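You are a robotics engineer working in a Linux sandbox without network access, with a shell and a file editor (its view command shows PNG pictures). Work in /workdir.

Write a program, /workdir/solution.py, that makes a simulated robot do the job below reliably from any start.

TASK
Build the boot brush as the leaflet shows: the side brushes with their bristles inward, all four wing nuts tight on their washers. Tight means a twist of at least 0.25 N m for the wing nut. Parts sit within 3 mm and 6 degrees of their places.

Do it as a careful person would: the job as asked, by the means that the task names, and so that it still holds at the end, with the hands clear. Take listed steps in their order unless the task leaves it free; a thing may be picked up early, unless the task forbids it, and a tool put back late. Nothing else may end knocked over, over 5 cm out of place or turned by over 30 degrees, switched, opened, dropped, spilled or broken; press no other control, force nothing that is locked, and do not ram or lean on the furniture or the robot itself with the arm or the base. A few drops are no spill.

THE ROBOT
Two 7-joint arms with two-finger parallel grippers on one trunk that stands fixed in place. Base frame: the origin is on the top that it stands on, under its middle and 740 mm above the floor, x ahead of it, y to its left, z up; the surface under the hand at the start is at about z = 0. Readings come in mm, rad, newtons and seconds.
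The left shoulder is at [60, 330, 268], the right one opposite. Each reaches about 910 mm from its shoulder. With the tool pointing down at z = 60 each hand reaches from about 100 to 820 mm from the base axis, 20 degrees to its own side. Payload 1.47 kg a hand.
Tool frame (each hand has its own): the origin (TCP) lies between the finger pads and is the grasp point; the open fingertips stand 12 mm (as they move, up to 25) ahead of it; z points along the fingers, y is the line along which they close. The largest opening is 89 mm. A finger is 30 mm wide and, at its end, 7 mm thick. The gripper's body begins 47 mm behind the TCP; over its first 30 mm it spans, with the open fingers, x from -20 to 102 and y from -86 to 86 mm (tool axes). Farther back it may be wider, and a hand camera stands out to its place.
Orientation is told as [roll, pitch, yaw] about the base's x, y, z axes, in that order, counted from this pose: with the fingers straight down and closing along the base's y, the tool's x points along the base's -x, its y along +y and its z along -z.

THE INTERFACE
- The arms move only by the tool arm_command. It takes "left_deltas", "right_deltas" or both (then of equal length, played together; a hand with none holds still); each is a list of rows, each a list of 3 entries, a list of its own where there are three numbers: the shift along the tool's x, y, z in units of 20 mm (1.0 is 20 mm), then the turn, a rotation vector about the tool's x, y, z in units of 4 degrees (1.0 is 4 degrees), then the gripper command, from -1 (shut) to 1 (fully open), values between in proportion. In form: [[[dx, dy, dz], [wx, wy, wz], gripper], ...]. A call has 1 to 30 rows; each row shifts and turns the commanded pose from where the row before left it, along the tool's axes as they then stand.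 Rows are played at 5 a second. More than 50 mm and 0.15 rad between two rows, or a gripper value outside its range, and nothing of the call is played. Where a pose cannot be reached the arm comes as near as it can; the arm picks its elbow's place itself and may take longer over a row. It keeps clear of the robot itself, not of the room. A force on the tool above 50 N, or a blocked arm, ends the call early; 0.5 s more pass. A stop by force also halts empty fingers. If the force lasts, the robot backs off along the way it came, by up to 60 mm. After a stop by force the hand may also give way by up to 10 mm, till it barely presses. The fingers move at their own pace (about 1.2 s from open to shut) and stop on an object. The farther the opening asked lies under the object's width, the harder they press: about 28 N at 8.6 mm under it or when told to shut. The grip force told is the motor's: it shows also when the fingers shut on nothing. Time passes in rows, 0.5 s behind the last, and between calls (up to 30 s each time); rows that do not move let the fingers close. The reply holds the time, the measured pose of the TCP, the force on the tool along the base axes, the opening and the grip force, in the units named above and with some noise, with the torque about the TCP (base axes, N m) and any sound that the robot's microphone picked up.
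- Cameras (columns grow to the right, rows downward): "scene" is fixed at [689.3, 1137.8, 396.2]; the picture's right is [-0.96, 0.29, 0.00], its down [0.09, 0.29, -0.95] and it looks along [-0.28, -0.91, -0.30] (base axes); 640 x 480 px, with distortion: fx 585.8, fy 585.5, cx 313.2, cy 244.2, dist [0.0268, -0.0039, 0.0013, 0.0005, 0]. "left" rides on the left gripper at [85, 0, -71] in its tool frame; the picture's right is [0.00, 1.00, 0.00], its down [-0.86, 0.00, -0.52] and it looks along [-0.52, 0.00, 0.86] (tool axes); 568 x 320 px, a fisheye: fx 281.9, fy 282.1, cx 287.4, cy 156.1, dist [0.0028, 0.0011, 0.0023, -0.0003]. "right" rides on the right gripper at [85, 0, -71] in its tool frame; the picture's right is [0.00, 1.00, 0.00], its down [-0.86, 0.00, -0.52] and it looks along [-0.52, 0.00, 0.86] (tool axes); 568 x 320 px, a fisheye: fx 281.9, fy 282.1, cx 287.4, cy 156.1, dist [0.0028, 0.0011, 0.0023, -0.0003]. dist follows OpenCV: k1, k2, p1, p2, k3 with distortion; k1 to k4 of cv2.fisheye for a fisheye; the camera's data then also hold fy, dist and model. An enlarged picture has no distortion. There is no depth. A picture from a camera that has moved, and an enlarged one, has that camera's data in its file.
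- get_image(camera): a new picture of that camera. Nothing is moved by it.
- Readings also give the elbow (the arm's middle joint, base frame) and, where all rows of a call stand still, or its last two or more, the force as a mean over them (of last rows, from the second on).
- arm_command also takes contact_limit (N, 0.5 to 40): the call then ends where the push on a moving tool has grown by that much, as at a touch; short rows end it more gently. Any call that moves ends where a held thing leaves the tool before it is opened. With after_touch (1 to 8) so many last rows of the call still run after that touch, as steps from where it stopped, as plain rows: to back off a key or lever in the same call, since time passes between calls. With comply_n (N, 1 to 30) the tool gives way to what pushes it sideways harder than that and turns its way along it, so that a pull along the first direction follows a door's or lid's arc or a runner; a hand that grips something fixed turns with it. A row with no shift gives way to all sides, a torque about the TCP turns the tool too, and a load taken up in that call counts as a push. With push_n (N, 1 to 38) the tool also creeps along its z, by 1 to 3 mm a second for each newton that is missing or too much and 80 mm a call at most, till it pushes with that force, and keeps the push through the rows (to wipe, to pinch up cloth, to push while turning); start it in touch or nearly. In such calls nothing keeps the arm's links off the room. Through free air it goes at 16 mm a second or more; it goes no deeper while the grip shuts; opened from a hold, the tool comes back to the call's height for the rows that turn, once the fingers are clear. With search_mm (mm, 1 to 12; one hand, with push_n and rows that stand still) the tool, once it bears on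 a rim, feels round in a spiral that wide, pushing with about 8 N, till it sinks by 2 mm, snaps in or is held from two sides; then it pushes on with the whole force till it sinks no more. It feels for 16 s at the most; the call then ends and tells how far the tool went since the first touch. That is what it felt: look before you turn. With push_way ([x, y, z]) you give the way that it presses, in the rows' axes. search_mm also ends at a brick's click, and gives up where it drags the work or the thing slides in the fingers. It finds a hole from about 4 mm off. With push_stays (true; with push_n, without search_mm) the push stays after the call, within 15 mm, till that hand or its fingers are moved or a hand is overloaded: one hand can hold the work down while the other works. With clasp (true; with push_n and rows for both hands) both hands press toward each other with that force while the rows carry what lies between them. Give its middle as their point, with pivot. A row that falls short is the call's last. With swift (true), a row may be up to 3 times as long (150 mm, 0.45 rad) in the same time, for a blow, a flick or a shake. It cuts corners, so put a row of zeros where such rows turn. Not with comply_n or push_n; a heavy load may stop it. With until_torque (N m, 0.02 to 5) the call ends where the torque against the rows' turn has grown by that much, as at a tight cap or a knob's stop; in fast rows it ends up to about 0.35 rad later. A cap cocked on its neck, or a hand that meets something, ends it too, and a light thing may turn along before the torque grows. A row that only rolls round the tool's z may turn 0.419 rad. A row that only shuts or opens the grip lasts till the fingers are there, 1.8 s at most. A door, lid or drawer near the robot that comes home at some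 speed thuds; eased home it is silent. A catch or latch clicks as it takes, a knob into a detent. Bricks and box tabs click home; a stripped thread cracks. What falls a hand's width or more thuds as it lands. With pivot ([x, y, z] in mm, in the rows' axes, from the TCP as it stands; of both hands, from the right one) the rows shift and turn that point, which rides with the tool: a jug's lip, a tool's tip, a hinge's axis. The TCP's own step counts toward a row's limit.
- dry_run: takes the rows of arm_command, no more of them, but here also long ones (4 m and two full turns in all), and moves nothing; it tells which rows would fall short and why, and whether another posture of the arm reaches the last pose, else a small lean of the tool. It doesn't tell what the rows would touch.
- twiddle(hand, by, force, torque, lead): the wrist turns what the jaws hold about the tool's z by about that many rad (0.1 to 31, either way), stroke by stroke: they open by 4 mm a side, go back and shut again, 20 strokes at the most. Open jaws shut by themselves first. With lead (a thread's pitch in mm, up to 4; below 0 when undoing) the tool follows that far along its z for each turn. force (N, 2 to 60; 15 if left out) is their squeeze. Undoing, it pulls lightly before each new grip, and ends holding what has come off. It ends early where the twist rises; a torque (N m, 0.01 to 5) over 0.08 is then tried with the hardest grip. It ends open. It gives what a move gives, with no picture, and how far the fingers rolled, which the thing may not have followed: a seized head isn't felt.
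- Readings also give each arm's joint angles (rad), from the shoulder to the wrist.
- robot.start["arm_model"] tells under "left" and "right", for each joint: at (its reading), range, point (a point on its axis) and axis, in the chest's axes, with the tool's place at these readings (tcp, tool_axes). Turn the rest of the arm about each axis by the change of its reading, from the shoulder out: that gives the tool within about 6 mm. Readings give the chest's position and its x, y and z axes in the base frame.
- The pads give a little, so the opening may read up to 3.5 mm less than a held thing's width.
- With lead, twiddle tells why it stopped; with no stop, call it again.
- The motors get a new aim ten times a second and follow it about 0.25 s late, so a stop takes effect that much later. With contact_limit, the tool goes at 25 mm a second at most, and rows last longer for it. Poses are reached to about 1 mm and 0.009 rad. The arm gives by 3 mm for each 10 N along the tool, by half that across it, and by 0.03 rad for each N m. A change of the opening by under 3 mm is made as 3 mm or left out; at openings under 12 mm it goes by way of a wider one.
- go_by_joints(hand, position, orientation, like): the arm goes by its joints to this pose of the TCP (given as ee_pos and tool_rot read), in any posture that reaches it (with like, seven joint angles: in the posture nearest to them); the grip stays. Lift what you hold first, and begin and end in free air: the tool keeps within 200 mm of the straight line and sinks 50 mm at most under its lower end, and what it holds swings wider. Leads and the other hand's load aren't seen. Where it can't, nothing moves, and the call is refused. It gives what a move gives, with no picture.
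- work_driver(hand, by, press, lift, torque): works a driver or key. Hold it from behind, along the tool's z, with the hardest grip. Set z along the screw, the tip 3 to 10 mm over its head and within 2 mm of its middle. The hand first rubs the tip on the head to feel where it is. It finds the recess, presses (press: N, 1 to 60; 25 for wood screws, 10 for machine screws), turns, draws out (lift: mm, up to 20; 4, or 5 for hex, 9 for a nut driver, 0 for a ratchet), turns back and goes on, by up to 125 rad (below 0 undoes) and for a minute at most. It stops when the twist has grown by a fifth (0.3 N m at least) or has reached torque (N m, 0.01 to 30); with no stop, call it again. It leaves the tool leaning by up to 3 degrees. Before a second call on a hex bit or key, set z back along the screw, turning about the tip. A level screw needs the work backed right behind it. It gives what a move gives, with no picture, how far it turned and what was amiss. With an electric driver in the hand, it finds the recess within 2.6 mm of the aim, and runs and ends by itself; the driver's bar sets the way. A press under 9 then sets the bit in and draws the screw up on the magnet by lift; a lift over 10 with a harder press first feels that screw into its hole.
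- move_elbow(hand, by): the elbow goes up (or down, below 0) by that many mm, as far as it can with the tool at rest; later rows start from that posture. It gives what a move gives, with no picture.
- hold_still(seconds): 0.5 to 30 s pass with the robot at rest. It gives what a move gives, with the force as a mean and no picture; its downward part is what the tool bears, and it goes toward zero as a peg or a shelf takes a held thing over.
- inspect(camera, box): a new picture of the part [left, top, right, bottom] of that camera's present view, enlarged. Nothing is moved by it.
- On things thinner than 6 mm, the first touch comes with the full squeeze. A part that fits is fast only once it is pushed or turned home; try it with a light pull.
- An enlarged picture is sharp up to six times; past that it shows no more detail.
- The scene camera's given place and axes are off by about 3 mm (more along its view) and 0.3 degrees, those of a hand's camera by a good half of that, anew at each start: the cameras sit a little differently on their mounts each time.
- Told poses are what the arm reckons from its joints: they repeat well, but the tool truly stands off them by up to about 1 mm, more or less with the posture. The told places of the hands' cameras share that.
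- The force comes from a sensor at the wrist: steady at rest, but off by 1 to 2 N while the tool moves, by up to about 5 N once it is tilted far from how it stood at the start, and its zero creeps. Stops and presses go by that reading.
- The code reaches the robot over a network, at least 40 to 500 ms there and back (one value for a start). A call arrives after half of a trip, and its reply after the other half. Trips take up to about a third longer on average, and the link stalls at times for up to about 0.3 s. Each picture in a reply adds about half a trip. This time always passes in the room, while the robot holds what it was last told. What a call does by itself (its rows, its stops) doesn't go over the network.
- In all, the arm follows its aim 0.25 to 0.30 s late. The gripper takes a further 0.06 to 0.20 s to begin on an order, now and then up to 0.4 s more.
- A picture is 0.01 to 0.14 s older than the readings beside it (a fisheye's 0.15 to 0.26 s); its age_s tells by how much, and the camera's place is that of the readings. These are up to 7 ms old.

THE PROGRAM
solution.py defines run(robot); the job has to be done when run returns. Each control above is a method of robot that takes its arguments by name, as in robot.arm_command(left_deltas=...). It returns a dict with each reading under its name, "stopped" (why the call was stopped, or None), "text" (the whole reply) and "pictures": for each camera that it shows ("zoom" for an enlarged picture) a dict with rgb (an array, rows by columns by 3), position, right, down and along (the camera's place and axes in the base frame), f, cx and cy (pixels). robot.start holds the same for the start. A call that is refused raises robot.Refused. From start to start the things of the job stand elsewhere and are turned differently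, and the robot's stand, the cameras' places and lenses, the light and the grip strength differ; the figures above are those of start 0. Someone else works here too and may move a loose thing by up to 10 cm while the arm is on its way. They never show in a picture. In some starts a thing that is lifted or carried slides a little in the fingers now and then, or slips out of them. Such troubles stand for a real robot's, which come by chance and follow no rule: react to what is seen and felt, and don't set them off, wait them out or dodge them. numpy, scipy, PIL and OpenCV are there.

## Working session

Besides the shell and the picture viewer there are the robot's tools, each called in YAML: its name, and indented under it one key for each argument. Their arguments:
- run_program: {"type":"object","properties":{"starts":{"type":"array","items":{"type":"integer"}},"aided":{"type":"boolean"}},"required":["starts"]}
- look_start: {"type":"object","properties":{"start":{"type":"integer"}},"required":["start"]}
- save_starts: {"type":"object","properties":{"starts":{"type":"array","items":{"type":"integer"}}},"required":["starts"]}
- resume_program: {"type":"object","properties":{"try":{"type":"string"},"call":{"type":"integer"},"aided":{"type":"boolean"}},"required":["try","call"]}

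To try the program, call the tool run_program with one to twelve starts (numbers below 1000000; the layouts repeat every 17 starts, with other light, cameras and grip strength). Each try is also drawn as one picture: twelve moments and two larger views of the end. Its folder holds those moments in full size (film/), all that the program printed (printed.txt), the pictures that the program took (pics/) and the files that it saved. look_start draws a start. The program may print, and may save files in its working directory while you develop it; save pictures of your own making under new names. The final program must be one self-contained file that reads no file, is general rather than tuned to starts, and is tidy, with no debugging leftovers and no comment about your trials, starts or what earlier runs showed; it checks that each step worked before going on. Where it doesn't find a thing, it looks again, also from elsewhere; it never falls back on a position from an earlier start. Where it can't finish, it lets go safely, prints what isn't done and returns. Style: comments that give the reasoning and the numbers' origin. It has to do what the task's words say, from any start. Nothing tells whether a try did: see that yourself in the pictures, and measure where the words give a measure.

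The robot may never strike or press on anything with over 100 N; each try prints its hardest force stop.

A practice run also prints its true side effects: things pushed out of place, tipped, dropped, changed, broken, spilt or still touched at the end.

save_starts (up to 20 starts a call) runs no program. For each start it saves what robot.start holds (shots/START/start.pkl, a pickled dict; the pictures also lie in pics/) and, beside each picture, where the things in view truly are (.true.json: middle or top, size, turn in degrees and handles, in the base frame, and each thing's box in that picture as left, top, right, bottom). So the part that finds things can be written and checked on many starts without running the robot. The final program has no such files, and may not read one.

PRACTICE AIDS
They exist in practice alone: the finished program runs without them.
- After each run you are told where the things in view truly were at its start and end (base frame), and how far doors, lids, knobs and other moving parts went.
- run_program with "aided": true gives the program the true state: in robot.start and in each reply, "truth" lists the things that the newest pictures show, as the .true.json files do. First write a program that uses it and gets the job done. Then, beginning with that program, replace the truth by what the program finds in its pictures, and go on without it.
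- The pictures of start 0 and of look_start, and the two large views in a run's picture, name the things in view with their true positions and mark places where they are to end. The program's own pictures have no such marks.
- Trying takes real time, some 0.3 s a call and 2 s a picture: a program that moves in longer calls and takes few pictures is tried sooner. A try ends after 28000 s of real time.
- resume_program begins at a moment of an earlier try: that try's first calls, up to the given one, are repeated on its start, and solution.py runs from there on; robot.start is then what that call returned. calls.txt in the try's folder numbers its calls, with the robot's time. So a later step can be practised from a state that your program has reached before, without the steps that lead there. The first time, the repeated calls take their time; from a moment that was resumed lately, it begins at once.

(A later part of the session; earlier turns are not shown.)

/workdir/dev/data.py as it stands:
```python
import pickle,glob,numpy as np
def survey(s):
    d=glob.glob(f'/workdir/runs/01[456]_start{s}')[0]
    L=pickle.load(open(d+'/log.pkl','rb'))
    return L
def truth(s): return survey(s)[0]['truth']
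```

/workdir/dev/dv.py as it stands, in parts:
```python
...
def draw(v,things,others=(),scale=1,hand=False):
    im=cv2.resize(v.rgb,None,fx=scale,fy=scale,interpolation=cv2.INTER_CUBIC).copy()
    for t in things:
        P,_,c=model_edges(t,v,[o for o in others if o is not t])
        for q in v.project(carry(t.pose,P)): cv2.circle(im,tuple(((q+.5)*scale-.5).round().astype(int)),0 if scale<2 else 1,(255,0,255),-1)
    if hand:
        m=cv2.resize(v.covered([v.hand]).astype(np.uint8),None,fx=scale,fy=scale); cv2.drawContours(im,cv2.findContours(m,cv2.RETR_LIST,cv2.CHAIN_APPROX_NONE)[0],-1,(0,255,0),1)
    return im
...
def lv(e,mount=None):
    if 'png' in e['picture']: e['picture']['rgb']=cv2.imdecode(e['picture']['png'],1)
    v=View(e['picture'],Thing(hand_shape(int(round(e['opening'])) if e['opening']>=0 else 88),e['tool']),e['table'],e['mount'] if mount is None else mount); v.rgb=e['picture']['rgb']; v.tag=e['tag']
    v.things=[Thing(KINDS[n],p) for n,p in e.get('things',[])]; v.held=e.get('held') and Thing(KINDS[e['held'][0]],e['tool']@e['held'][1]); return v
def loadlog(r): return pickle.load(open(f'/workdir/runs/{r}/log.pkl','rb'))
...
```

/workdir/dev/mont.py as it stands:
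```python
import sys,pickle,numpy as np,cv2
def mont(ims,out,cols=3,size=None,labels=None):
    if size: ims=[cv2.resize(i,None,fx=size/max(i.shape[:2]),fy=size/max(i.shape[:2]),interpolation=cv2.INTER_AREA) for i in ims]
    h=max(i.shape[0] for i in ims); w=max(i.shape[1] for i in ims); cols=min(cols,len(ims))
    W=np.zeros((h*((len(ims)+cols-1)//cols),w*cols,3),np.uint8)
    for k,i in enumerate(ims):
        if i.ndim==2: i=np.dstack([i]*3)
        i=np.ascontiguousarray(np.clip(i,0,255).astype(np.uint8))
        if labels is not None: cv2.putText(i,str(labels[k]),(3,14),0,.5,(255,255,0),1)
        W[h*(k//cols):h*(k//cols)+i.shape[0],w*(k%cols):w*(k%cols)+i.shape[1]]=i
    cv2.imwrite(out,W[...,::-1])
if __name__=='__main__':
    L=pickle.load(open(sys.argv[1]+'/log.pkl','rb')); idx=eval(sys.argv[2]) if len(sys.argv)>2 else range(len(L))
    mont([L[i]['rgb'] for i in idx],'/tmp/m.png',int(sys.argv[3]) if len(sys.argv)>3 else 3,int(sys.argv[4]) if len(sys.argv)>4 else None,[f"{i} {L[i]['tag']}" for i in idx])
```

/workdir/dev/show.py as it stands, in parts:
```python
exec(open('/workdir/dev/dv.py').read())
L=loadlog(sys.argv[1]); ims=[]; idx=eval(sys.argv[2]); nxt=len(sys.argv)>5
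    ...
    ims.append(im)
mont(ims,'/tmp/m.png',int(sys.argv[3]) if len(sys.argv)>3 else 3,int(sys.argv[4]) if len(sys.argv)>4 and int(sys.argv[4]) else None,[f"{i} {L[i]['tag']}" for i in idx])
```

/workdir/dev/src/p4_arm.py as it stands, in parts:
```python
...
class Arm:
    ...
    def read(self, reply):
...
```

```bash
cd /workdir; for s in 47 49 52 50 43 44; do echo "=== $s"; grep -n -B7 -A4 "PRINT Trying" runs/031_start$s/trace.txt | grep -v hold | cut -c1-230; done | head -220
```

```text
=== 47
197-[297 457s]   seen_at spacer [-0.3  -0.33  0.26] [ 0.04 -0.22 -0.  ]
198-[300 457s] ===== spacer pick [602. 323.  49.] wind 133 tilt 0 worth 10.0 g [ 0.   0.  49.3] 0.0 0 seat [-95.  92.] wind 158 worth -0.6
199-[305 472s]   sink [68.3  4. ] False at [601.8 322.8  70.5] e [0.49 0.1  0.5 ] [-0.11 -0.11  0.04] F [0.6 0.5 0. ] T [-0.08  0.09  0.01] op 32.0
200-[308 476s]   settled [-0.55  0.51  0.2 ] [-0.    0.    0.04]
201-[309 477s]   sink [21.7  4. ] False at [600.5 323.6  49. ] e [-0.21  0.18  0.37] [ 0.   -0.11  0.09] F [0.5 0.9 0.1] T [-0.14  0.07  0.  ] op 32.0
202-[310 479s]   grip 20.0 [0.4 0.7 0.1]
203-[311 479s]   fit in_hand #41 spacer [ 1.05 -0.1  -0.  ] [-0.  0.  0.] 0.66 [0.69 0.49]
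204:[311 479s] PRINT Trying again: the spacer is not seen in the hand as it was taken.
205-[318 490s]   fit find_base #42 base [3.48 0.86 0.  ] [-0.   -0.    2.04] 1.00 [0.67 0.98]
206-[318 490s]   base [384.27 247.71] 44.6
207-[318 490s]   note #42 []
208-[321 490s] ===== spacer pick [602. 323.  49.] wind 313 tilt -0 worth 7.4 g [ 0.   0.  49.3] 0.0 0 seat [-95.  92.] wind 158 worth -0.4
=== 49
179-[282 421s]   fit on_seat #38 spacer [ 0.41 -0.54  0.36] [-0.32  0.08  0.01] 0.97 [0.94 0.  ]
180-[282 421s]   seen_at spacer [ 0.41 -0.54  0.36] [-0.32  0.08  0.01]
181-[285 421s] ===== spacer pick [628. 343.  49.] wind 164 tilt -0 worth 10.0 g [ 0.   0.  49.3] 0.0 0 seat [95. 92.] wind 218 worth 2.7
182-[290 435s]   sink [68.3  4. ] False at [627.6 342.7  69.8] e [-0.   -0.11  1.2 ] [ 0.11 -0.29 -0.3 ] F [ 0.3 -0.1 -0.5] T [0.02 0.04 0.  ] op 32.0
183-[293 438s]   settled [0.07 0.18 0.3 ] [ 0.    0.   -0.01]
184-[294 440s]    stop: stopped in row 4 (left hand): the force on the tool changed by as much []
185-[294 440s]   sink [21.7  4. ] True at [627.6 342.4  63.8] e [ 0. -0.  0.] [ 0.  0. -0.] F [-0.4  0.  -0.5] T [ 0.   -0.06  0.  ] op 32.0
186:[294 440s] PRINT Trying again: the fingers met something on their way down.
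187-[301 450s]   fit find_base #40 base [ 0.28 -0.49  0.  ] [-0.   -0.   -2.09] 1.00 [0.63 0.98]
188-[301 450s]   base [395.52 258.84] 48.7
189-[301 450s]   note #40 []
190-[304 450s] ===== spacer pick [627. 343.  49.] wind 113 tilt 0 worth 8.0 g [ 0.   0.  49.3] 0.0 0 seat [95. 92.] wind 218 worth 2.7
191-[307 463s]   note #41 []
192-[309 470s]   sink [68.3  4. ] False at [627.6 342.5  70.4] e [0.32 0.17 0.6 ] [0.11 0.   0.02] F [ 0.2  0.  -0.1] T [0.   0.03 0.  ] op 32.5
193-[310 471s]   settled [0.27 0.04 0.3 ] [0.11 0.   0.02]
194-[311 473s]   sink [21.7  4. ] False at [627.8 343.4  49. ] e [-0.42 -0.38  0.3 ] [0.11 0.   0.02] F [-0.2 -0.2 -0.5] T [ 0.02 -0.03  0.  ] op 32.5
195-[312 474s]   grip 19.2 [-0.2 -0.2 -0.4]
196-[313 474s]   fit in_hand #42 spacer [ 0.14 -0.09 -0.  ] [-0.  0.  0.] 0.70 [0.73 0.39]
197:[313 474s] PRINT Trying again: the spacer is not seen in the hand as it was taken.
198-[320 486s]   fit find_base #43 base [ 0.09 -0.07  0.  ] [ 0.   -0.   -1.94] 1.00 [0.63 0.98]
199-[320 486s]   base [395.86 259.03] 48.8
200-[320 486s]   note #43 []
201-[323 486s] ===== spacer pick [628. 343.  49.] wind 247 tilt -0 worth 6.0 g [ 0.   0.  49.3] 0.0 0 seat [95. 92.] wind 218 worth 2.7
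202-[326 501s]   note #44 []
203:[326 501s] PRINT Trying again: there is no room for the fingers at the spacer.
204-[333 515s]   fit find_base #45 base [-1.5  -1.08  0.  ] [-0.   -0.   -2.04] 1.00 [0.63 0.98]
205-[333 515s]   base [395.4 258.7] 48.8
206-[333 515s]   note #45 []
207-[336 515s] ===== spacer pick [628. 343.  49.] wind 308 tilt -0 worth 0.4 g [ 0.   0.  49.3] 0.0 0 seat [95. 92.] wind 218 worth 2.7
--
354-[510 786s]   sink [74.7  4. ] False at [500.  509.6  44. ] e [ 0.69 -0.65 -1.  ] [-0.    0.17  0.3 ] F [-0.2  0.  -0.6] T [-0.01 -0.04  0.01] op 35.5
355-[513 789s]   settled [-0.05  0.19 -0.2 ] [ 0.    0.23 -0.16]
356-[514 791s]   sink [15.3  4. ] False at [500.  509.2  28. ] e [ 0.95 -0.54 -1.16] [ 0.    0.51 -0.06] F [ 0.4 -0.3 -0.8] T [0.04 0.05 0.01] op 35.5
357-[515 792s]   grip 23.1 [ 0.2 -0.2 -0.7]
358-[516 792s]   fit in_hand #64 washer [0.12 0.02 0.  ] [ 0. -0. -0.] 1.00 [0.82 0.94]
359-[517 794s]   taken [-0.8   0.02 28.  ] at [498.9 509.1  87.8] e [-0.14 -0.73 -0.96] [-0.    0.45 -0.18] F [-0.3 -0.1 -0.8] T [ 0.01 -0.06  0.  ] op 23.1 J [ 0.24  0.27 -0.64  2.21  0.24  0.73 -0.3 ]
360-[518 795s]    stop: stopped in row 4 (left hand): the held thing left the tool; the comman ['heard: thud']
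361:[518 795s] PRINT Trying again: the arm stopped in row 4 (left hand): the held thing left the tool; the commanded pose is now the measured one.
362-[525 805s]   fit find_base #65 base [-0.76 -1.78 -0.  ] [-0.   -0.   -1.87] 0.99 [0.28 0.45]
363-[525 805s]   base [395.48 258.7 ] 48.9
364-[525 805s]   note #65 []
365-[528 805s] ===== washer pick [125.  69.  28.] wind 181 tilt -0 worth 10.0 g [ 0.    0.   27.75] 0.0 0 seat [-95. -92.] wind 185 worth 10.0
=== 52
208-[319 532s]   sink [82.2  8. ] False at [409.8 363.1  94. ] e [-0.14  2.59 -0.66] [ 0.25 -0.27 -0.23] F [-3.3 -3.   2.1] T [-0.12  0.09  0.04] op 19.2
209-[320 534s]    stop: stopped in row 4 (left hand): the force on the tool changed by as much []
210-[320 534s]   sink [2.9 3.  0.8] True at [409.7 363.1  92.3] e [0. 0. 0.] [-0.  0. -0.] F [-0.5 -0.5  0.2] T [-0.11  0.03  0.04] op 19.2
211-[324 539s]   fit seen_at #43 base [-0.67 -0.16 -0.  ] [-0.   -0.   -0.05] 0.99 [0.55 0.83]
212-[324 539s]   fit on_seat #43 spacer [ 0.79  0.03 -0.53] [-0.11 -0.22 -0.  ] 0.95 [0.91 0.06]
213-[324 539s]   seen_at spacer [ 0.79  0.03 -0.53] [-0.11 -0.22 -0.  ]
214-[327 539s] ===== side brush pick [287. -99.  37.] wind 110 tilt 0 worth 10.0 g [-25.    14.5   37.16] 1.5 0 seat [ 0. 92.] wind 230 worth 10.0
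215:[331 552s] PRINT Trying again: the side brush is no longer where it was.
216-[338 565s]   fit find_base #45 base [-2.13  0.13  0.  ] [-0.    0.   -1.99] 0.99 [0.66 0.98]
217-[338 565s]   base [407.64 229.65] 45.1
218-[338 565s]   note #45 []
219-[341 572s]   note #46 []
--
317-[457 767s]   sink [52.2  4. ] False at [ 214.2 -121.2   84. ] e [-0.02  0.58  1.  ] [-0.23 -0.23 -0.05] F [0.  0.7 0.7] T [-0.1   0.01  0.04] op 67.6
318-[460 770s]   settled [-0.17 -0.49  0.3 ] [0.11 0.17 0.01]
319-[461 773s]   sink [37.8  4. ] False at [ 214.5 -121.8   46.7] e [-0.1   0.95  1.16] [ 0.03  0.07 -0.01] F [0.  0.3 0.9] T [-0.05 -0.01  0.05] op 67.6
320-[462 775s]   grip 54.8 [-0.4  1.2  1.6]
321-[463 775s]   fit in_hand #59 side brush [-0.12 -0.    1.25] [-0.58  0.09 -0.01] 1.00 [0.92 0.99]
322-[464 778s]   taken [-24.94 -14.51  46.87] at [ 214.4 -122.   107.1] e [0.11 0.89 0.76] [-0.19  0.07 -0.07] F [ 0.2  0.4 -1.6] T [-0.09  0.07  0.04] op 54.8 J [ 1.19  0.19  0.05  2.18 -0.01  0.77 -1.05]
323-[467 786s]   fit in_hand #60 side brush [-1.14  0.18  0.17] [-0.04 -1.3   0.01] 0.43 [0.88 0.31]
324:[467 786s] PRINT Trying again: the side brush is not seen in the hand as it was taken.
325-[472 804s]   sink [50  4] False at [ 214.4 -120.8   57.1] e [-0.52  0.47 -0.2 ] [-0.17 -0.69 -0.4 ] F [-0.3  0.1  1.2] T [ 0.08 -0.21  0.01] op 54.8
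326-[473 806s]    stop: stopped in row 3 (left hand): the force on the tool changed by as much []
327-[473 806s]   sink [14  3  1] True at [ 214.4 -120.7   56.4] e [0. 0. 0.] [ 0. -0.  0.] F [ 0.2  0.4 -1.4] T [-0.1   0.07  0.03] op 54.8
328-[479 817s]   fit find_base #61 base [-1.59  0.79 -0.  ] [-0.   -0.    1.94] 0.99 [0.5  0.69]
--
333-[487 835s]   sink [42.2  4. ] False at [249.1 -82.5  84.2] e [ 0.27 -0.44  0.8 ] [-0.06 -0.4  -0.03] F [0.  0.5 0.6] T [-0.06  0.    0.03] op 67.6
334-[490 839s]   settled [ 0.26 -0.3  -0.1 ] [ 0.17 -0.   -0.03]
335-[491 842s]   sink [47.8  4. ] False at [249.6 -83.3  36.6] e [ 0.42 -0.09  0.98] [ 0.01 -0.56 -0.08] F [0.  0.3 0.8] T [-0.04  0.    0.03] op 67.6
336-[492 844s]   grip 55.2 [-0.1  0.7  1.2]
337-[493 844s]   fit in_hand #63 side brush [-0.91 -0.35  2.47] [-1.07  0.75 -0.47] 1.00 [0.94 0.96]
338-[494 846s]   taken [-25.99  14.86  36.76] at [249.7 -82.6  96.9] e [ 1.01 -0.48  0.68] [-0.16 -0.33  0.03] F [ 0.   0.5 -1.7] T [-0.03 -0.03  0.03] op 54.8 J [ 0.24  0.24  0.91  2.27 -0.28  0.75  2.19]
339-[495 848s]    stop: stopped in row 4 (left hand): the held thing left the tool; the comman []
340:[495 848s] PRINT Trying again: the arm stopped in row 4 (left hand): the held thing left the tool; the commanded pose is now the measured one.
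341-[502 860s]   fit find_base #64 base [-1.3   0.21  0.  ] [-0.   -0.   -2.02] 1.00 [0.5 0.7]
342-[502 860s]   base [407.42 229.65] 45.0
343-[502 860s]   note #64 [('wing nut', 687, 492, 0.5)]
344-[505 869s]   note #65 []
--
376-[557 972s]   sink [74.7  4. ] False at [608.1 502.1  40.9] e [-0.49  0.01  2.1 ] [-0.29 -0.23  0.3 ] F [0.1 0.3 1.1] T [-0.05  0.    0.03] op 35.5
377-[560 975s]   settled [-0.69  0.37  0.1 ] [ 0.23 -0.12 -0.22]
378-[561 977s]   sink [15.3  4. ] False at [608.1 502.   27.5] e [-0.73  0.47  1.93] [0.07 0.16 0.24] F [0.3 0.3 1. ] T [-0.06  0.04  0.04] op 35.5
379-[562 978s]   grip 24.0 [0.3 0.3 1. ]
380-[563 978s]   fit in_hand #74 washer [0.41 0.26 0.  ] [-0. -0.  0.] 1.00 [0.78 0.73]
381-[564 981s]   taken [-0.06  0.26 27.4 ] at [608.3 502.1  87.7] e [-0.51  0.43  1.73] [0.07 0.05 0.35] F [0.2 0.4 0.7] T [-0.07  0.01  0.03] op 24.0 J [-0.19  0.51 -0.13  1.78  0.08  0.85 -0.1 ]
382-[565 983s]    stop: stopped in row 9 (left hand): the held thing left the tool; the comman ['heard: thud']
383:[565 983s] PRINT Trying again: the arm stopped in row 9 (left hand): the held thing left the tool; the commanded pose is now the measured one.
384-[572 994s]   fit find_base #75 base [-0.17 -0.68 -0.  ] [-0.   -0.   -1.91] 0.99 [0.32 0.44]
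385-[572 994s]   base [407.46 228.78] 45.1
386-[572 994s]   note #75 []
387-[575 994s] ===== washer pick [505. 465.  28.] wind 178 tilt -0 worth 10.0 g [ 0.    0.   27.75] 0.0 0 seat [-95. -92.] wind 184 worth 10.0
--
497-[710 1222s]   note #92 []
498-[712 1229s]   sink [60.9  4. ] False at [175.8 -11.4  57.8] e [ 0.62 -1.21 -0.9 ] [-0.11  0.17 -0.1 ] F [0.2 0.2 1.2] T [-0.05  0.01  0.04] op 30.0
499-[715 1233s]   settled [0.01 0.16 0.  ] [-0.11  0.17 -0.1 ]
500-[716 1235s]   sink [29.1  4. ] False at [174.8  -9.9  28.1] e [ 0.57 -1.17 -1.  ] [-0.27  0.41 -0.23] F [0.2 0.3 1.1] T [-0.05  0.01  0.03] op 30.0
501-[717 1236s]   grip 18.0 [0.2 0.2 1. ]
502-[718 1236s]   fit in_hand #93 wing nut [0.61 0.24 0.  ] [-0.   -0.    0.23] 0.97 [0.81 0.52]
503-[719 1238s]    stop: stopped in row 5 (left hand): the held thing left the tool; the comman []
504:[719 1238s] PRINT Trying again: the arm stopped in row 5 (left hand): the held thing left the tool; the commanded pose is now the measured one.
505-[726 1251s]   fit find_base #94 base [ 1.02  0.3  -0.  ] [-0.   -0.    2.08] 0.97 [0.34 0.43]
506-[726 1251s]   base [407.45 229.6 ] 45.2
507-[726 1251s]   note #94 []
508-[729 1259s]   note #95 []
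=== 50
298-[420 625s]   fit on_seat #51 side brush [0.66 0.81 1.2 ] [ 0.24 -0.3  -0.03] 0.94 [0.94 0.68]
299-[420 625s]   seen_at side brush [0.66 0.81 1.2 ] [ 0.24 -0.3  -0.03]
300-[423 625s] ===== washer pick [133.  31.  28.] wind 181 tilt -0 worth 10.0 g [ 0.    0.   27.75] 0.0 0 seat [-95. -92.] wind 184 worth 10.0
301-[428 641s]   sink [74.7  4. ] False at [132.5  32.6  43.9] e [-0.73  0.79 -0.9 ] [-0.29 -0.23  0.21] F [-1.1 -0.9  0.1] T [ 0.12 -0.18  0.  ] op 36.0
302-[431 644s]   settled [-0.23  0.09  0.  ] [ 0.06  0.11 -0.31]
303-[432 646s]   sink [15.3  4. ] False at [133.6  32.1  27.9] e [-0.48  0.43 -1.55] [-0.23 -0.21 -0.02] F [-1.  -0.9 -0.2] T [ 0.12 -0.17  0.  ] op 36.0
304-[433 647s]   grip 0.0 [-1.1 -0.9 -0.1]
305:[433 647s] PRINT Trying again: the fingers did not close on the washer.
306-[440 658s]   fit find_base #53 base [ 1.13 -3.22 -0.  ] [-0.    0.    1.94] 1.00 [0.32 0.43]
307-[440 658s]   base [406.24 229.49] 45.0
308-[440 658s]   note #53 []
309-[443 658s] ===== washer pick [572. 546.  28.] wind 187 tilt -0 worth 10.0 g [ 0.    0.   27.75] 0.0 0 seat [-95. -92.] wind 184 worth 10.0
--
364-[510 765s]    stop: stopped in row 6 (left hand): the force on the tool changed by as much []
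365-[510 765s]   sink [4.  3.  0.8] True at [274.  227.7 136.4] e [-0.  0.  0.] [-0. -0.  0.] F [-1.5 -0.4  0.8] T [ 0.03 -0.21 -0.01] op 23.5
366-[514 770s]   fit seen_at #61 base [ 0.35 -0.57 -0.  ] [ 0.    0.   -0.02] 1.00 [0.24 0.48]
367-[514 770s]   fit on_seat #61 washer [ 0.04 -0.5   1.35] [ 0.1   0.01 -0.  ] 0.97 [1.   0.95]
368-[514 770s]   seen_at washer [ 0.04 -0.5   1.35] [ 0.1   0.01 -0.  ]
369-[517 770s] ===== washer pick [133.  32.  28.] wind 136 tilt -0 worth 8.0 g [ 0.    0.   27.75] 0.0 0 seat [ 95. -92.] wind 162 worth 10.0
370-[520 779s]   note #62 []
371:[520 779s] PRINT Trying again: the washer is no longer where it was.
372-[527 790s]   fit find_base #63 base [ 1.61 -2.55 -0.  ] [-0.    0.   -1.91] 0.98 [0.32 0.43]
373-[527 790s]   base [406.86 229.23] 45.1
374-[527 790s]   note #63 []
375-[529 790s]    dry: left hand would fall short: row 19 (row 19: the arm would meet the robot's body; short by 80.0 mm and 0.0 rad; no clear posture reaches the last pose 
=== 43
699-[910 1506s]   fit on_seat #79 wing nut [ 0.18  0.76 -2.32] [-0.    0.   -1.18] 0.56 [0. 1.]
700-[910 1506s]   seen_at wing nut [ 0.49 -0.65  1.29] [-0.    0.   18.74]
701-[913 1506s] ===== wing nut pick [695. 379.  28.] wind 240 tilt 0 worth 10.0 g [ 0.   0.  27.8] 0.0 0 seat [-95. -92.] wind 325 worth 6.0
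702-[919 1528s]   sink [60.9  4. ] False at [693.  383.1  55.9] e [ 2.04 -3.16  1.  ] [-0.   -0.17 -0.57] F [-0.6  0.1 -0.8] T [-0.03 -0.1   0.  ] op 30.0
703-[922 1531s]   settled [ 0.26 -0.74 -0.1 ] [-0.   -0.29 -0.05]
704-[923 1533s]   sink [29.1  4. ] False at [694.2 379.5  27.1] e [ 0.97 -3.1   1.11] [-0.   -0.15 -0.49] F [ 0.   0.2 -1.2] T [-0.04 -0.01  0.  ] op 30.0
705-[924 1535s]   grip 0.0 [-0.1  0.1 -1.2]
706:[924 1535s] PRINT Trying again: the fingers did not close on the wing nut.
707-[931 1548s]   fit find_base #81 base [ 1.15 -2.96  0.  ] [-0.   0.  -2.1] 0.84 [0.28 0.39]
708-[931 1548s]   base [392.12 238.46] 45.6
709-[931 1548s]   note #81 []
710-[934 1548s] ===== wing nut pick [667. 332.  28.] wind 234 tilt -0 worth 10.0 g [ 0.   0.  27.8] 0.0 0 seat [-95. -92.] wind 325 worth 6.0
=== 44
256-[355 599s]   fit on_seat #43 spacer [ 0.54 -0.26  0.37] [-0.08 -0.26  0.  ] 0.95 [0.91 0.04]
257-[355 599s]   seen_at spacer [ 0.54 -0.26  0.37] [-0.08 -0.26  0.  ]
258-[358 599s] ===== spacer pick [307.   9.  49.] wind 188 tilt 0 worth 10.0 g [ 0.   0.  49.3] 0.0 0 seat [-95.  92.] wind 171 worth 1.5
259-[363 616s]   sink [68.3  4. ] False at [306.1   8.4  70.7] e [-0.25  0.71  0.3 ] [0.29 0.   0.37] F [0.  0.2 0.2] T [-0.04  0.   -0.01] op 31.7
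260-[366 620s]   settled [-0.74 -0.08 -0.4 ] [-0.17  0.23 -0.14]
261-[367 622s]   sink [21.7  4. ] False at [306.3   9.4  49.9] e [-0.71  0.1   0.03] [-0.09  0.39  0.02] F [-0.4  0.4 -0.1] T [-0.06 -0.06  0.  ] op 31.7
262-[368 624s]   grip 0.0 [0.  0.2 0. ]
263:[368 624s] PRINT Trying again: the fingers did not close on the spacer.
264-[375 636s]   fit find_base #45 base [-0.35 -0.88  0.  ] [-0.   -0.   -2.02] 1.00 [0.65 0.99]
265-[375 636s]   base [382.18 253.72] 53.9
266-[375 636s]   note #45 []
267-[378 644s]   note #46 []
```

View /workdir/runs/031_start52/film.png

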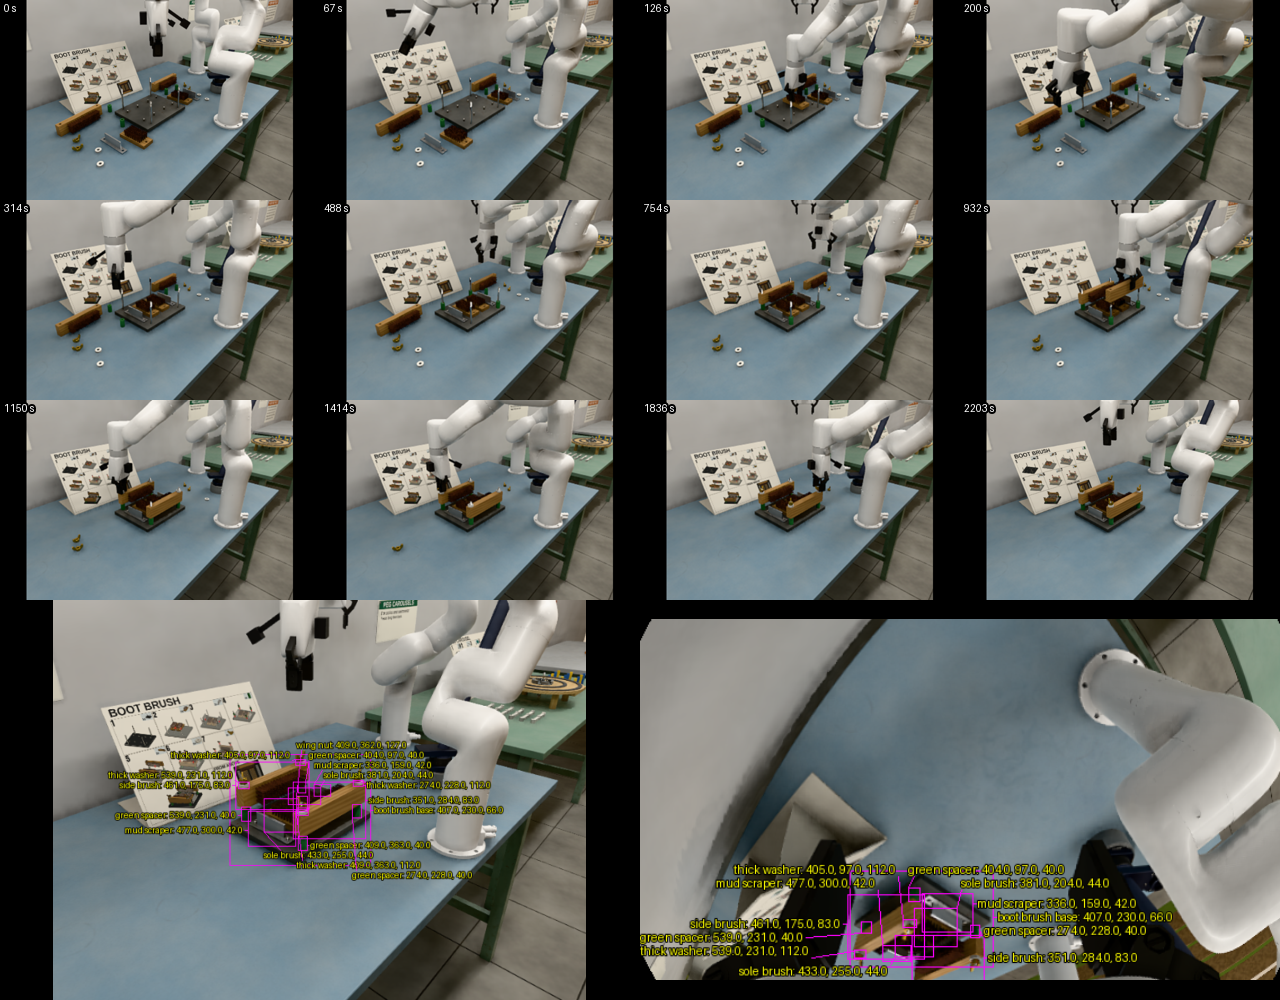

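```bash
cd /workdir && cat dev/show.py && cat > /tmp/v.py <<'E'
exec(open('/workdir/dev/dv.py').read())
ims=[]
for r,idx in (('031_start47',[40,41]),('031_start49',[39,41,42,44]),('031_start52',[59,60,64])):
    L=loadlog(r)
    for i in idx:
        v=lv(L[i]); th=v.things+([v.held] if v.held else [])
        im=draw(v,th,th); cv2.putText(im,f'{r[-2:]} #{i} {v.tag}',(5,25),0,.8,(255,255,0),2); ims.append(cv2.resize(im,(520,520)))
cv2.imwrite('/tmp/m.png',np.vstack([np.hstack(ims[i:i+3]) for i in (0,3,6)])[...,::-1])
E
python3 /tmp/v.py
```

```text
exec(open('/workdir/dev/dv.py').read())
L=loadlog(sys.argv[1]); ims=[]; idx=eval(sys.argv[2]); nxt=len(sys.argv)>5
for i in idx:
    v=lv(L[i]); w=lv(L[min(i+1,len(L)-1)]) if nxt else v
    th=w.things+([v.held] if v.held else [])
    im=v.rgb.copy()
    for t in th:
        Pp,_,c=model_edges(t,v,[o for o in th if o is not t])
        for q in v.project(carry(t.pose,Pp)): cv2.circle(im,tuple(q.round().astype(int)),1 if t.kind is BASE else 0,(255,0,255) if t.kind is BASE else (255,255,0),-1)
    ims.append(im)
mont(ims,'/tmp/m.png',int(sys.argv[3]) if len(sys.argv)>3 else 3,int(sys.argv[4]) if len(sys.argv)>4 and int(sys.argv[4]) else None,[f"{i} {L[i]['tag']}" for i in idx])
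```

View /tmp/m.png

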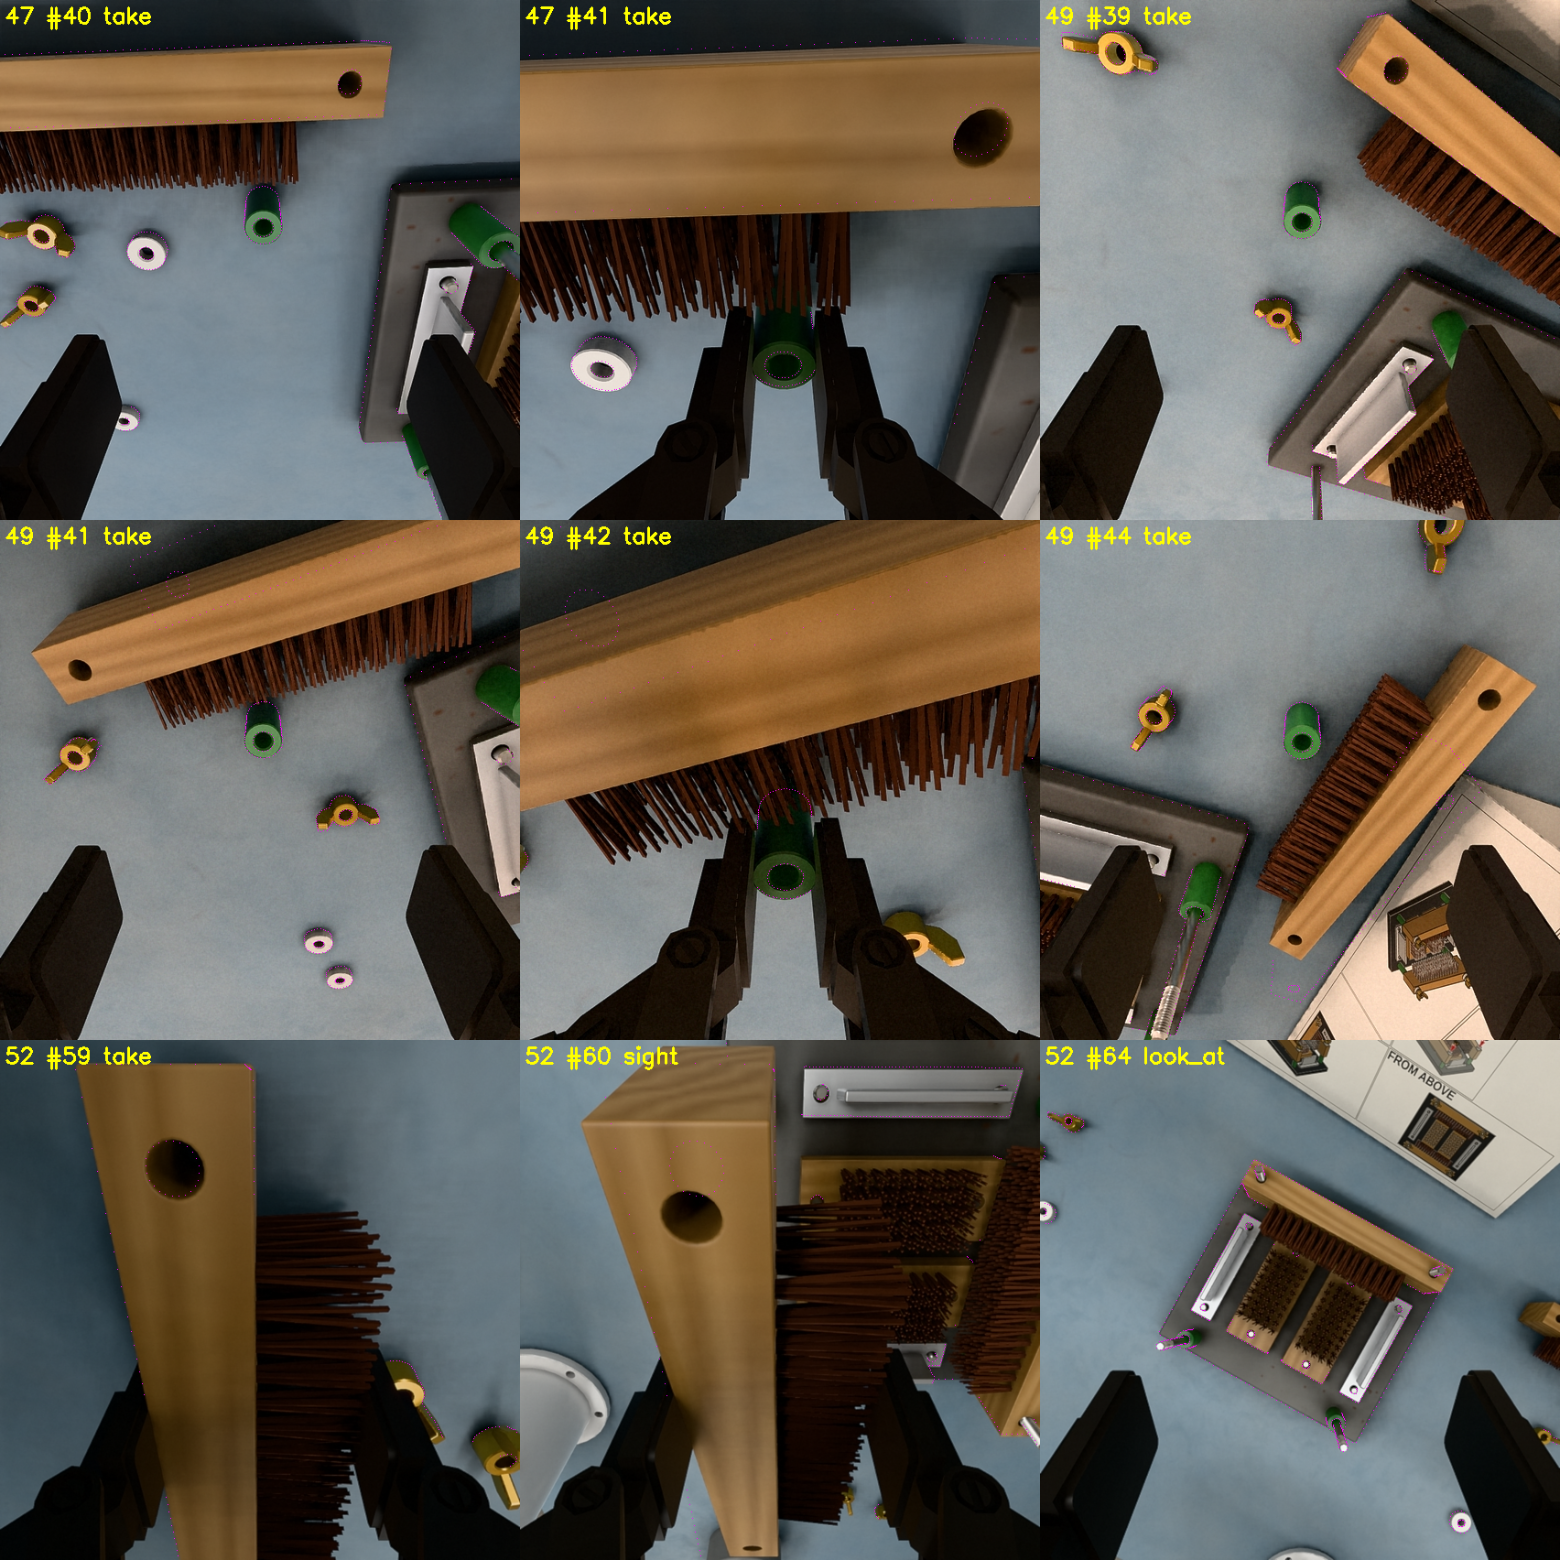

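```bash
cd /workdir && for d in runs/02[3-8]_* runs/031_*; do [ -f $d/trace.txt ] && awk -v d=$d '/=====/{k=$4" "$5} /left the tool/ && /stop:/{print d, $1,$2, k, $0 ~ /thud/ ? "THUD":"", $7} /slipped out/{print d,$1,$2,k,"SLIPPED"} /is not seen in the hand/{print d,$1,$2,k,"notseen"}' $d/trace.txt; done; ls -d runs/02[3-8]_* runs/031_* | wc -l; grep -n -A30 "^\[494 " runs/031_start52/trace.txt | cut -c1-200 | head -30
```

```text
runs/023_start22 [65 102s] sole brush THUD 5
runs/023_start25 [78 119s] sole brush  5
runs/023_start26 [66 116s] sole brush  5
runs/023_start27 [185 318s] spacer right notseen
runs/023_start27 [593 943s] washer right  1
runs/027_start31 [53 97s] sole brush THUD 5
runs/027_start36 [426 786s] washer pick  6
runs/027_start36 [709 1311s] wing nut  5
runs/027_start40 [407 668s] washer pick  3
runs/027_start44 [876 1428s] wing nut  5
runs/027_start44 [1112 1872s] wing nut notseen
runs/031_start47 [311 479s] spacer pick notseen
runs/031_start49 [313 474s] spacer pick notseen
runs/031_start49 [518 795s] washer pick THUD 4
runs/031_start52 [467 786s] side brush notseen
runs/031_start52 [495 848s] side brush  4
runs/031_start52 [565 983s] washer pick THUD 9
runs/031_start52 [719 1238s] wing nut  5
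36
338:[494 846s]   taken [-25.99  14.86  36.76] at [249.7 -82.6  96.9] e [ 1.01 -0.48  0.68] [-0.16 -0.33  0.03] F [ 0.   0.5 -1.7] T [-0.03 -0.03  0.03] op 54.8 J [ 0.24  0.24  0.91  2.27 -0.28  0.75  
339-[495 848s]    stop: stopped in row 4 (left hand): the held thing left the tool; the comman []
340-[495 848s] PRINT Trying again: the arm stopped in row 4 (left hand): the held thing left the tool; the commanded pose is now the measured one.
341-[502 860s]   fit find_base #64 base [-1.3   0.21  0.  ] [-0.   -0.   -2.02] 1.00 [0.5 0.7]
342-[502 860s]   base [407.42 229.65] 45.0
343-[502 860s]   note #64 [('wing nut', 687, 492, 0.5)]
344-[505 869s]   note #65 []
345-[508 874s]   note #66 [('wing nut', 686, 493, 0.52)]
346-[511 881s]   note #67 [('wing nut', 686, 493, 0.52)]
347-[514 889s]   note #68 [('wing nut', 686, 493, 0.52)]
348-[517 889s] ===== side brush pick [256. -83.  37.] wind 288 tilt 0 worth 1.7 g [25.   14.5  37.16] 1.5 0 seat [ 0. 92.] wind 58 worth 9.6
349-[520 901s]   note #69 [('wing nut', 686, 493, 0.52)]
350-[522 906s]   sink [42.2  4. ] False at [255.9 -81.8  84. ] e [ 0.75 -0.45  1.  ] [ 0.    0.11 -0.07] F [0.1 0.4 0.8] T [-0.07  0.01  0.01] op 66.8
351-[524 909s]   settled [ 0.06  0.41 -0.3 ] [ 0.    0.11 -0.07]
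352-[525 912s]   sink [47.8  4. ] False at [255.8 -82.3  36.3] e [ 0.9  -0.43  1.42] [ 0.    0.19 -0.12] F [0.  0.3 0.9] T [-0.06 -0.01  0.03] op 66.8
353-[526 914s]   grip 54.8 [-0.3  0.9  1.2]
354-[527 914s]   fit in_hand #70 side brush [ 0.06 -0.34  1.5 ] [-0.55  0.46 -0.23] 1.00 [0.94 0.97]
355-[528 916s]   taken [-25.58  14.84  36.4 ] at [255.4 -82.5  97.3] e [ 0.47 -0.56  0.42] [ 0.    0.31 -0.12] F [ 0.   0.5 -1.6] T [-0.04 -0.03  0.03] op 54.8 J [ 0.14  0.28  1.01  2.26 -0.35  0.76  
356-[531 926s]   fit in_hand #71 side brush [0.39 0.06 1.02] [ 0.21 -0.44  0.16] 1.00 [0.95 0.49]
357-[531 926s]   fit sight #71 base [ 0.   -0.47  0.  ] [-0.    0.    0.14] 1.00 [0.39 0.16]
358-[535 931s]   settled [-0.38  0.3   0.1 ] [-0.06 -0.02 -0.02]
359-[536 932s]     hold at [335.3 266.6 170.7] e [-1.61 -0.18  0.65] [-0.13 -0.05 -0.05] F [ 0.1  0.3 -1.2] T [-0.09  0.04  0.03] op 54.8
360-[536 932s]   ease from
361-[537 934s]     hold at [334.9 266.3 170.1] e [-1.12 -0.11  0.05] [-0.13 -0.05 -0.05] F [ 0.1  0.3 -1.4] T [-0.09  0.05  0.02] op 54.8
362-[538 935s]     hold at [335.  266.3 168.4] e [-1.19 -0.18  0.55] [-0.13 -0.05 -0.07] F [ 0.3  0.3 -1.3] T [-0.09  0.07  0.03] op 54.8
363-[539 936s]     hold at [335.3 266.3 167.6] e [-1.36 -0.36  0.16] [-0.13 -0.05 -0.07] F [ 0.1  0.2 -1.3] T [-0.09  0.04  0.03] op 54.8
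364-[540 938s]     hold at [335.2 266.4 165.9] e [-1.38 -0.2   0.65] [-0.13 -0.05  0.04] F [-0.2  0.5 -1.6] T [-0.07  0.02  0.04] op 54.8
365-[541 939s]     hold at [335.1 266.3 165.1] e [-1.26 -0.29  0.26] [-0.13 -0.05 -0.05] F [-0.1  0.3 -1.3] T [-0.08  0.03  0.02] op 54.8
366-[542 940s]     hold at [335.1 266.4 163. ] e [-1.37 -0.25  1.16] [-0.13 -0.05 -0.07] F [ 0.1  0.4 -1.2] T [-0.1   0.06  0.03] op 54.8
367-[542 940s]   ease 6.9 True
```

```bash
cd /workdir && grep -h UNDO runs/031_*/trace.txt | cut -c1-200; grep -n "turn [0-9] " runs/031_start47/trace.txt | cut -c1-190 | awk '{print $1,$2,$3,$4,$5,$(NF-5),$(NF-4),$(NF-3),$(NF-2),$NF}' | head -60; grep END runs/031_*/trace.txt
```

```text
[1005 1611s] UNDO [-0.08, -0.05, -0.01, 0.01, 0.05, -0.17, -0.59, -0.51, -0.43, -0.37, -0.31, -0.25, -0.19, -0.12, -0.1]
[1032 1650s] UNDO [-0.08, -0.08, -0.07, -0.04, -0.01, 0.02, -0.1, -0.43, -0.44, -0.44, -0.37, -0.3, -0.21, -0.18, -0.14]
[1033 1576s] UNDO [-0.01, -0.07, -0.04, -0.03, 0.02, 0.06, -0.28, -0.51, -0.31, -0.42, -0.34, -0.28, -0.22, -0.17, -0.04]
[1060 1612s] UNDO [-0.13, -0.08, -0.07, -0.04, -0.01, 0.03, 0.06, -0.33, -0.49, -0.37, -0.29, -0.25, -0.21, -0.16, -0.11]
[1061 1784s] UNDO [-0.1, -0.06, -0.02, 0.01, 0.03, 0.07, -0.18, -0.58, -0.39, -0.4, -0.38, -0.21, -0.13, -0.18, -0.11]
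[1088 1822s] UNDO [-0.1, -0.06, -0.04, -0.02, 0.01, 0.07, -0.08, -0.62, -0.56, -0.48, -0.41, -0.34, -0.28, -0.23, -0.17]
[1110 1993s] UNDO [-0.09, -0.04, -0.03, -0.02, 0.02, 0.06, -0.19, -0.46, -0.47, -0.39, -0.31, -0.14, -0.19, -0.12, -0.09]
[1137 2035s] UNDO [-0.08, -0.06, -0.02, -0.01, 0.02, 0.04, -0.25, -0.46, -0.3, -0.34, -0.28, -0.23, -0.16, -0.1, -0.07]
[1031 1706s] UNDO [-0.1, -0.07, -0.03, 0.0, 0.01, 0.09, -0.12, -0.33, -0.36, -0.21, -0.19, -0.2, -0.12, -0.04, -0.08]
[1058 1746s] UNDO [-0.1, -0.07, -0.04, -0.01, 0.0, 0.04, -0.03, -0.54, -0.41, -0.33, -0.14, -0.25, -0.17, -0.15, -0.09]
[1091 1741s] UNDO [-0.06, -0.03, 0.02, 0.01, 0.06, -0.16, -0.43, -0.37, -0.35, -0.24, -0.3, -0.2, -0.18, -0.14, -0.1]
[1118 1779s] UNDO [-0.09, -0.06, -0.05, -0.02, 0.0, 0.07, -0.03, -0.35, -0.46, -0.38, -0.36, -0.3, -0.21, -0.18, -0.11]
[1082 1706s] UNDO [-0.12, -0.1, -0.07, -0.03, -0.01, 0.04, -0.2, -0.46, -0.41, -0.37, -0.32, -0.23, -0.17, -0.15, -0.12]
[1109 1741s] UNDO [-0.12, -0.09, -0.05, 0.0, -0.01, 0.05, -0.36, -0.51, -0.45, -0.38, -0.3, -0.25, -0.21, -0.16, -0.11]
[1206 2152s] UNDO [-0.05, -0.03, -0.02, -0.01, 0.03, 0.06, -0.18, -0.47, -0.4, -0.24, -0.2, -0.17, -0.08, -0.12, -0.03]
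[1233 2192s] UNDO [-0.07, -0.03, -0.01, 0.02, 0.03, 0.05, -0.17, -0.5, -0.51, -0.44, -0.31, -0.29, -0.22, -0.19, -0.12]
475:[656 1050s] turn 4 79 T [0.02 0.09 0.38] 16.8
477:[658 1052s] turn 2 76 [0.16 0.06 0.4 ] 17.2
479:[660 1054s] turn 2 75 [0.02 0.12 0.3 ] 17.2
481:[662 1056s] turn 2 72 T [0.17 0.07 0.39] 17.2
483:[664 1058s] turn 2 71 T [-0.23 0.11 0.53] 17.2
485:[666 1060s] turn 2 69 T [0.26 0.05 0.54] 17.2
487:[668 1062s] turn 2 67 T [-0.29 0.1 0.58] 17.2
570:[767 1250s] turn 4 77 T [0.08 0.11 0.33] 16.8
572:[769 1252s] turn 2 75 T [0.23 0.18 0.28] 17.2
574:[771 1254s] turn 2 73 T [-0.06 0.08 0.51] 17.2
576:[773 1257s] turn 2 71 [-0.13 0.2 0.4 ] 17.2
578:[775 1259s] turn 2 69 T [-0.16 0.23 0.59] 17.2
580:[777 1261s] turn 2 67 T [0.26 0.05 0.63] 17.2
662:[874 1448s] turn 4 78 T [0.16 0.11 0.36] 16.8
664:[876 1450s] turn 2 76 T [0.05 0.08 0.42] 16.8
666:[878 1452s] turn 2 74 T [0.1 0.07 0.46] 17.2
668:[880 1454s] turn 2 73 T [0.18 0.06 0.44] 17.2
670:[882 1456s] turn 2 71 T [-0.12 0.09 0.51] 17.2
672:[884 1458s] turn 2 69 T [-0.15 0.1 0.58] 17.2
674:[886 1460s] turn 2 67 T [0.04 0.13 0.43] 17.2
676:[888 1463s] turn 2 65 T [0.02 0.12 0.51] 17.7
678:[890 1465s] turn 2 63 T [-0.27 0.14 0.61] 17.7
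761:[988 1650s] turn 4 78 T [-0.09 0.14 0.21] 16.8
763:[990 1652s] turn 2 76 T [-0.15 0.11 0.38] 16.8
765:[992 1654s] turn 2 75 T [-0.12 0.18 0.33] 17.2
767:[994 1656s] turn 2 72 T [-0.16 0.17 0.45] 17.2
769:[996 1658s] turn 2 70 [ 0.12 -0.02 0.54] 17.2
771:[998 1660s] turn 2 69 T [-0.21 0.18 0.49] 17.2
773:[1000 1662s] turn 2 67 [ 0.2 -0.11 0.56] 17.2
775:[1002 1665s] turn 2 65 T [-0.2 0.18 0.68] 17.7
runs/031_start29/trace.txt:[1036 1661s] END 3085.8558247089386 35.259725247
runs/031_start31/trace.txt:[1064 1622s] END 2828.864689350128 34.738226364
runs/031_start43/trace.txt:[1092 1833s] END 3275.898187637329 41.744676558
runs/031_start44/trace.txt:[1141 2047s] END 3547.3675887584686 55.994328734
runs/031_start47/trace.txt:[1062 1756s] END 3040.200082540512 50.539049884
runs/031_start49/trace.txt:[1122 1789s] END 3040.5878093242645 74.598458283
runs/031_start50/trace.txt:[1113 1752s] END 3125.4646055698395 49.598190314
runs/031_start52/trace.txt:[1237 2203s] END 3712.3122143745422 104.627643822
```

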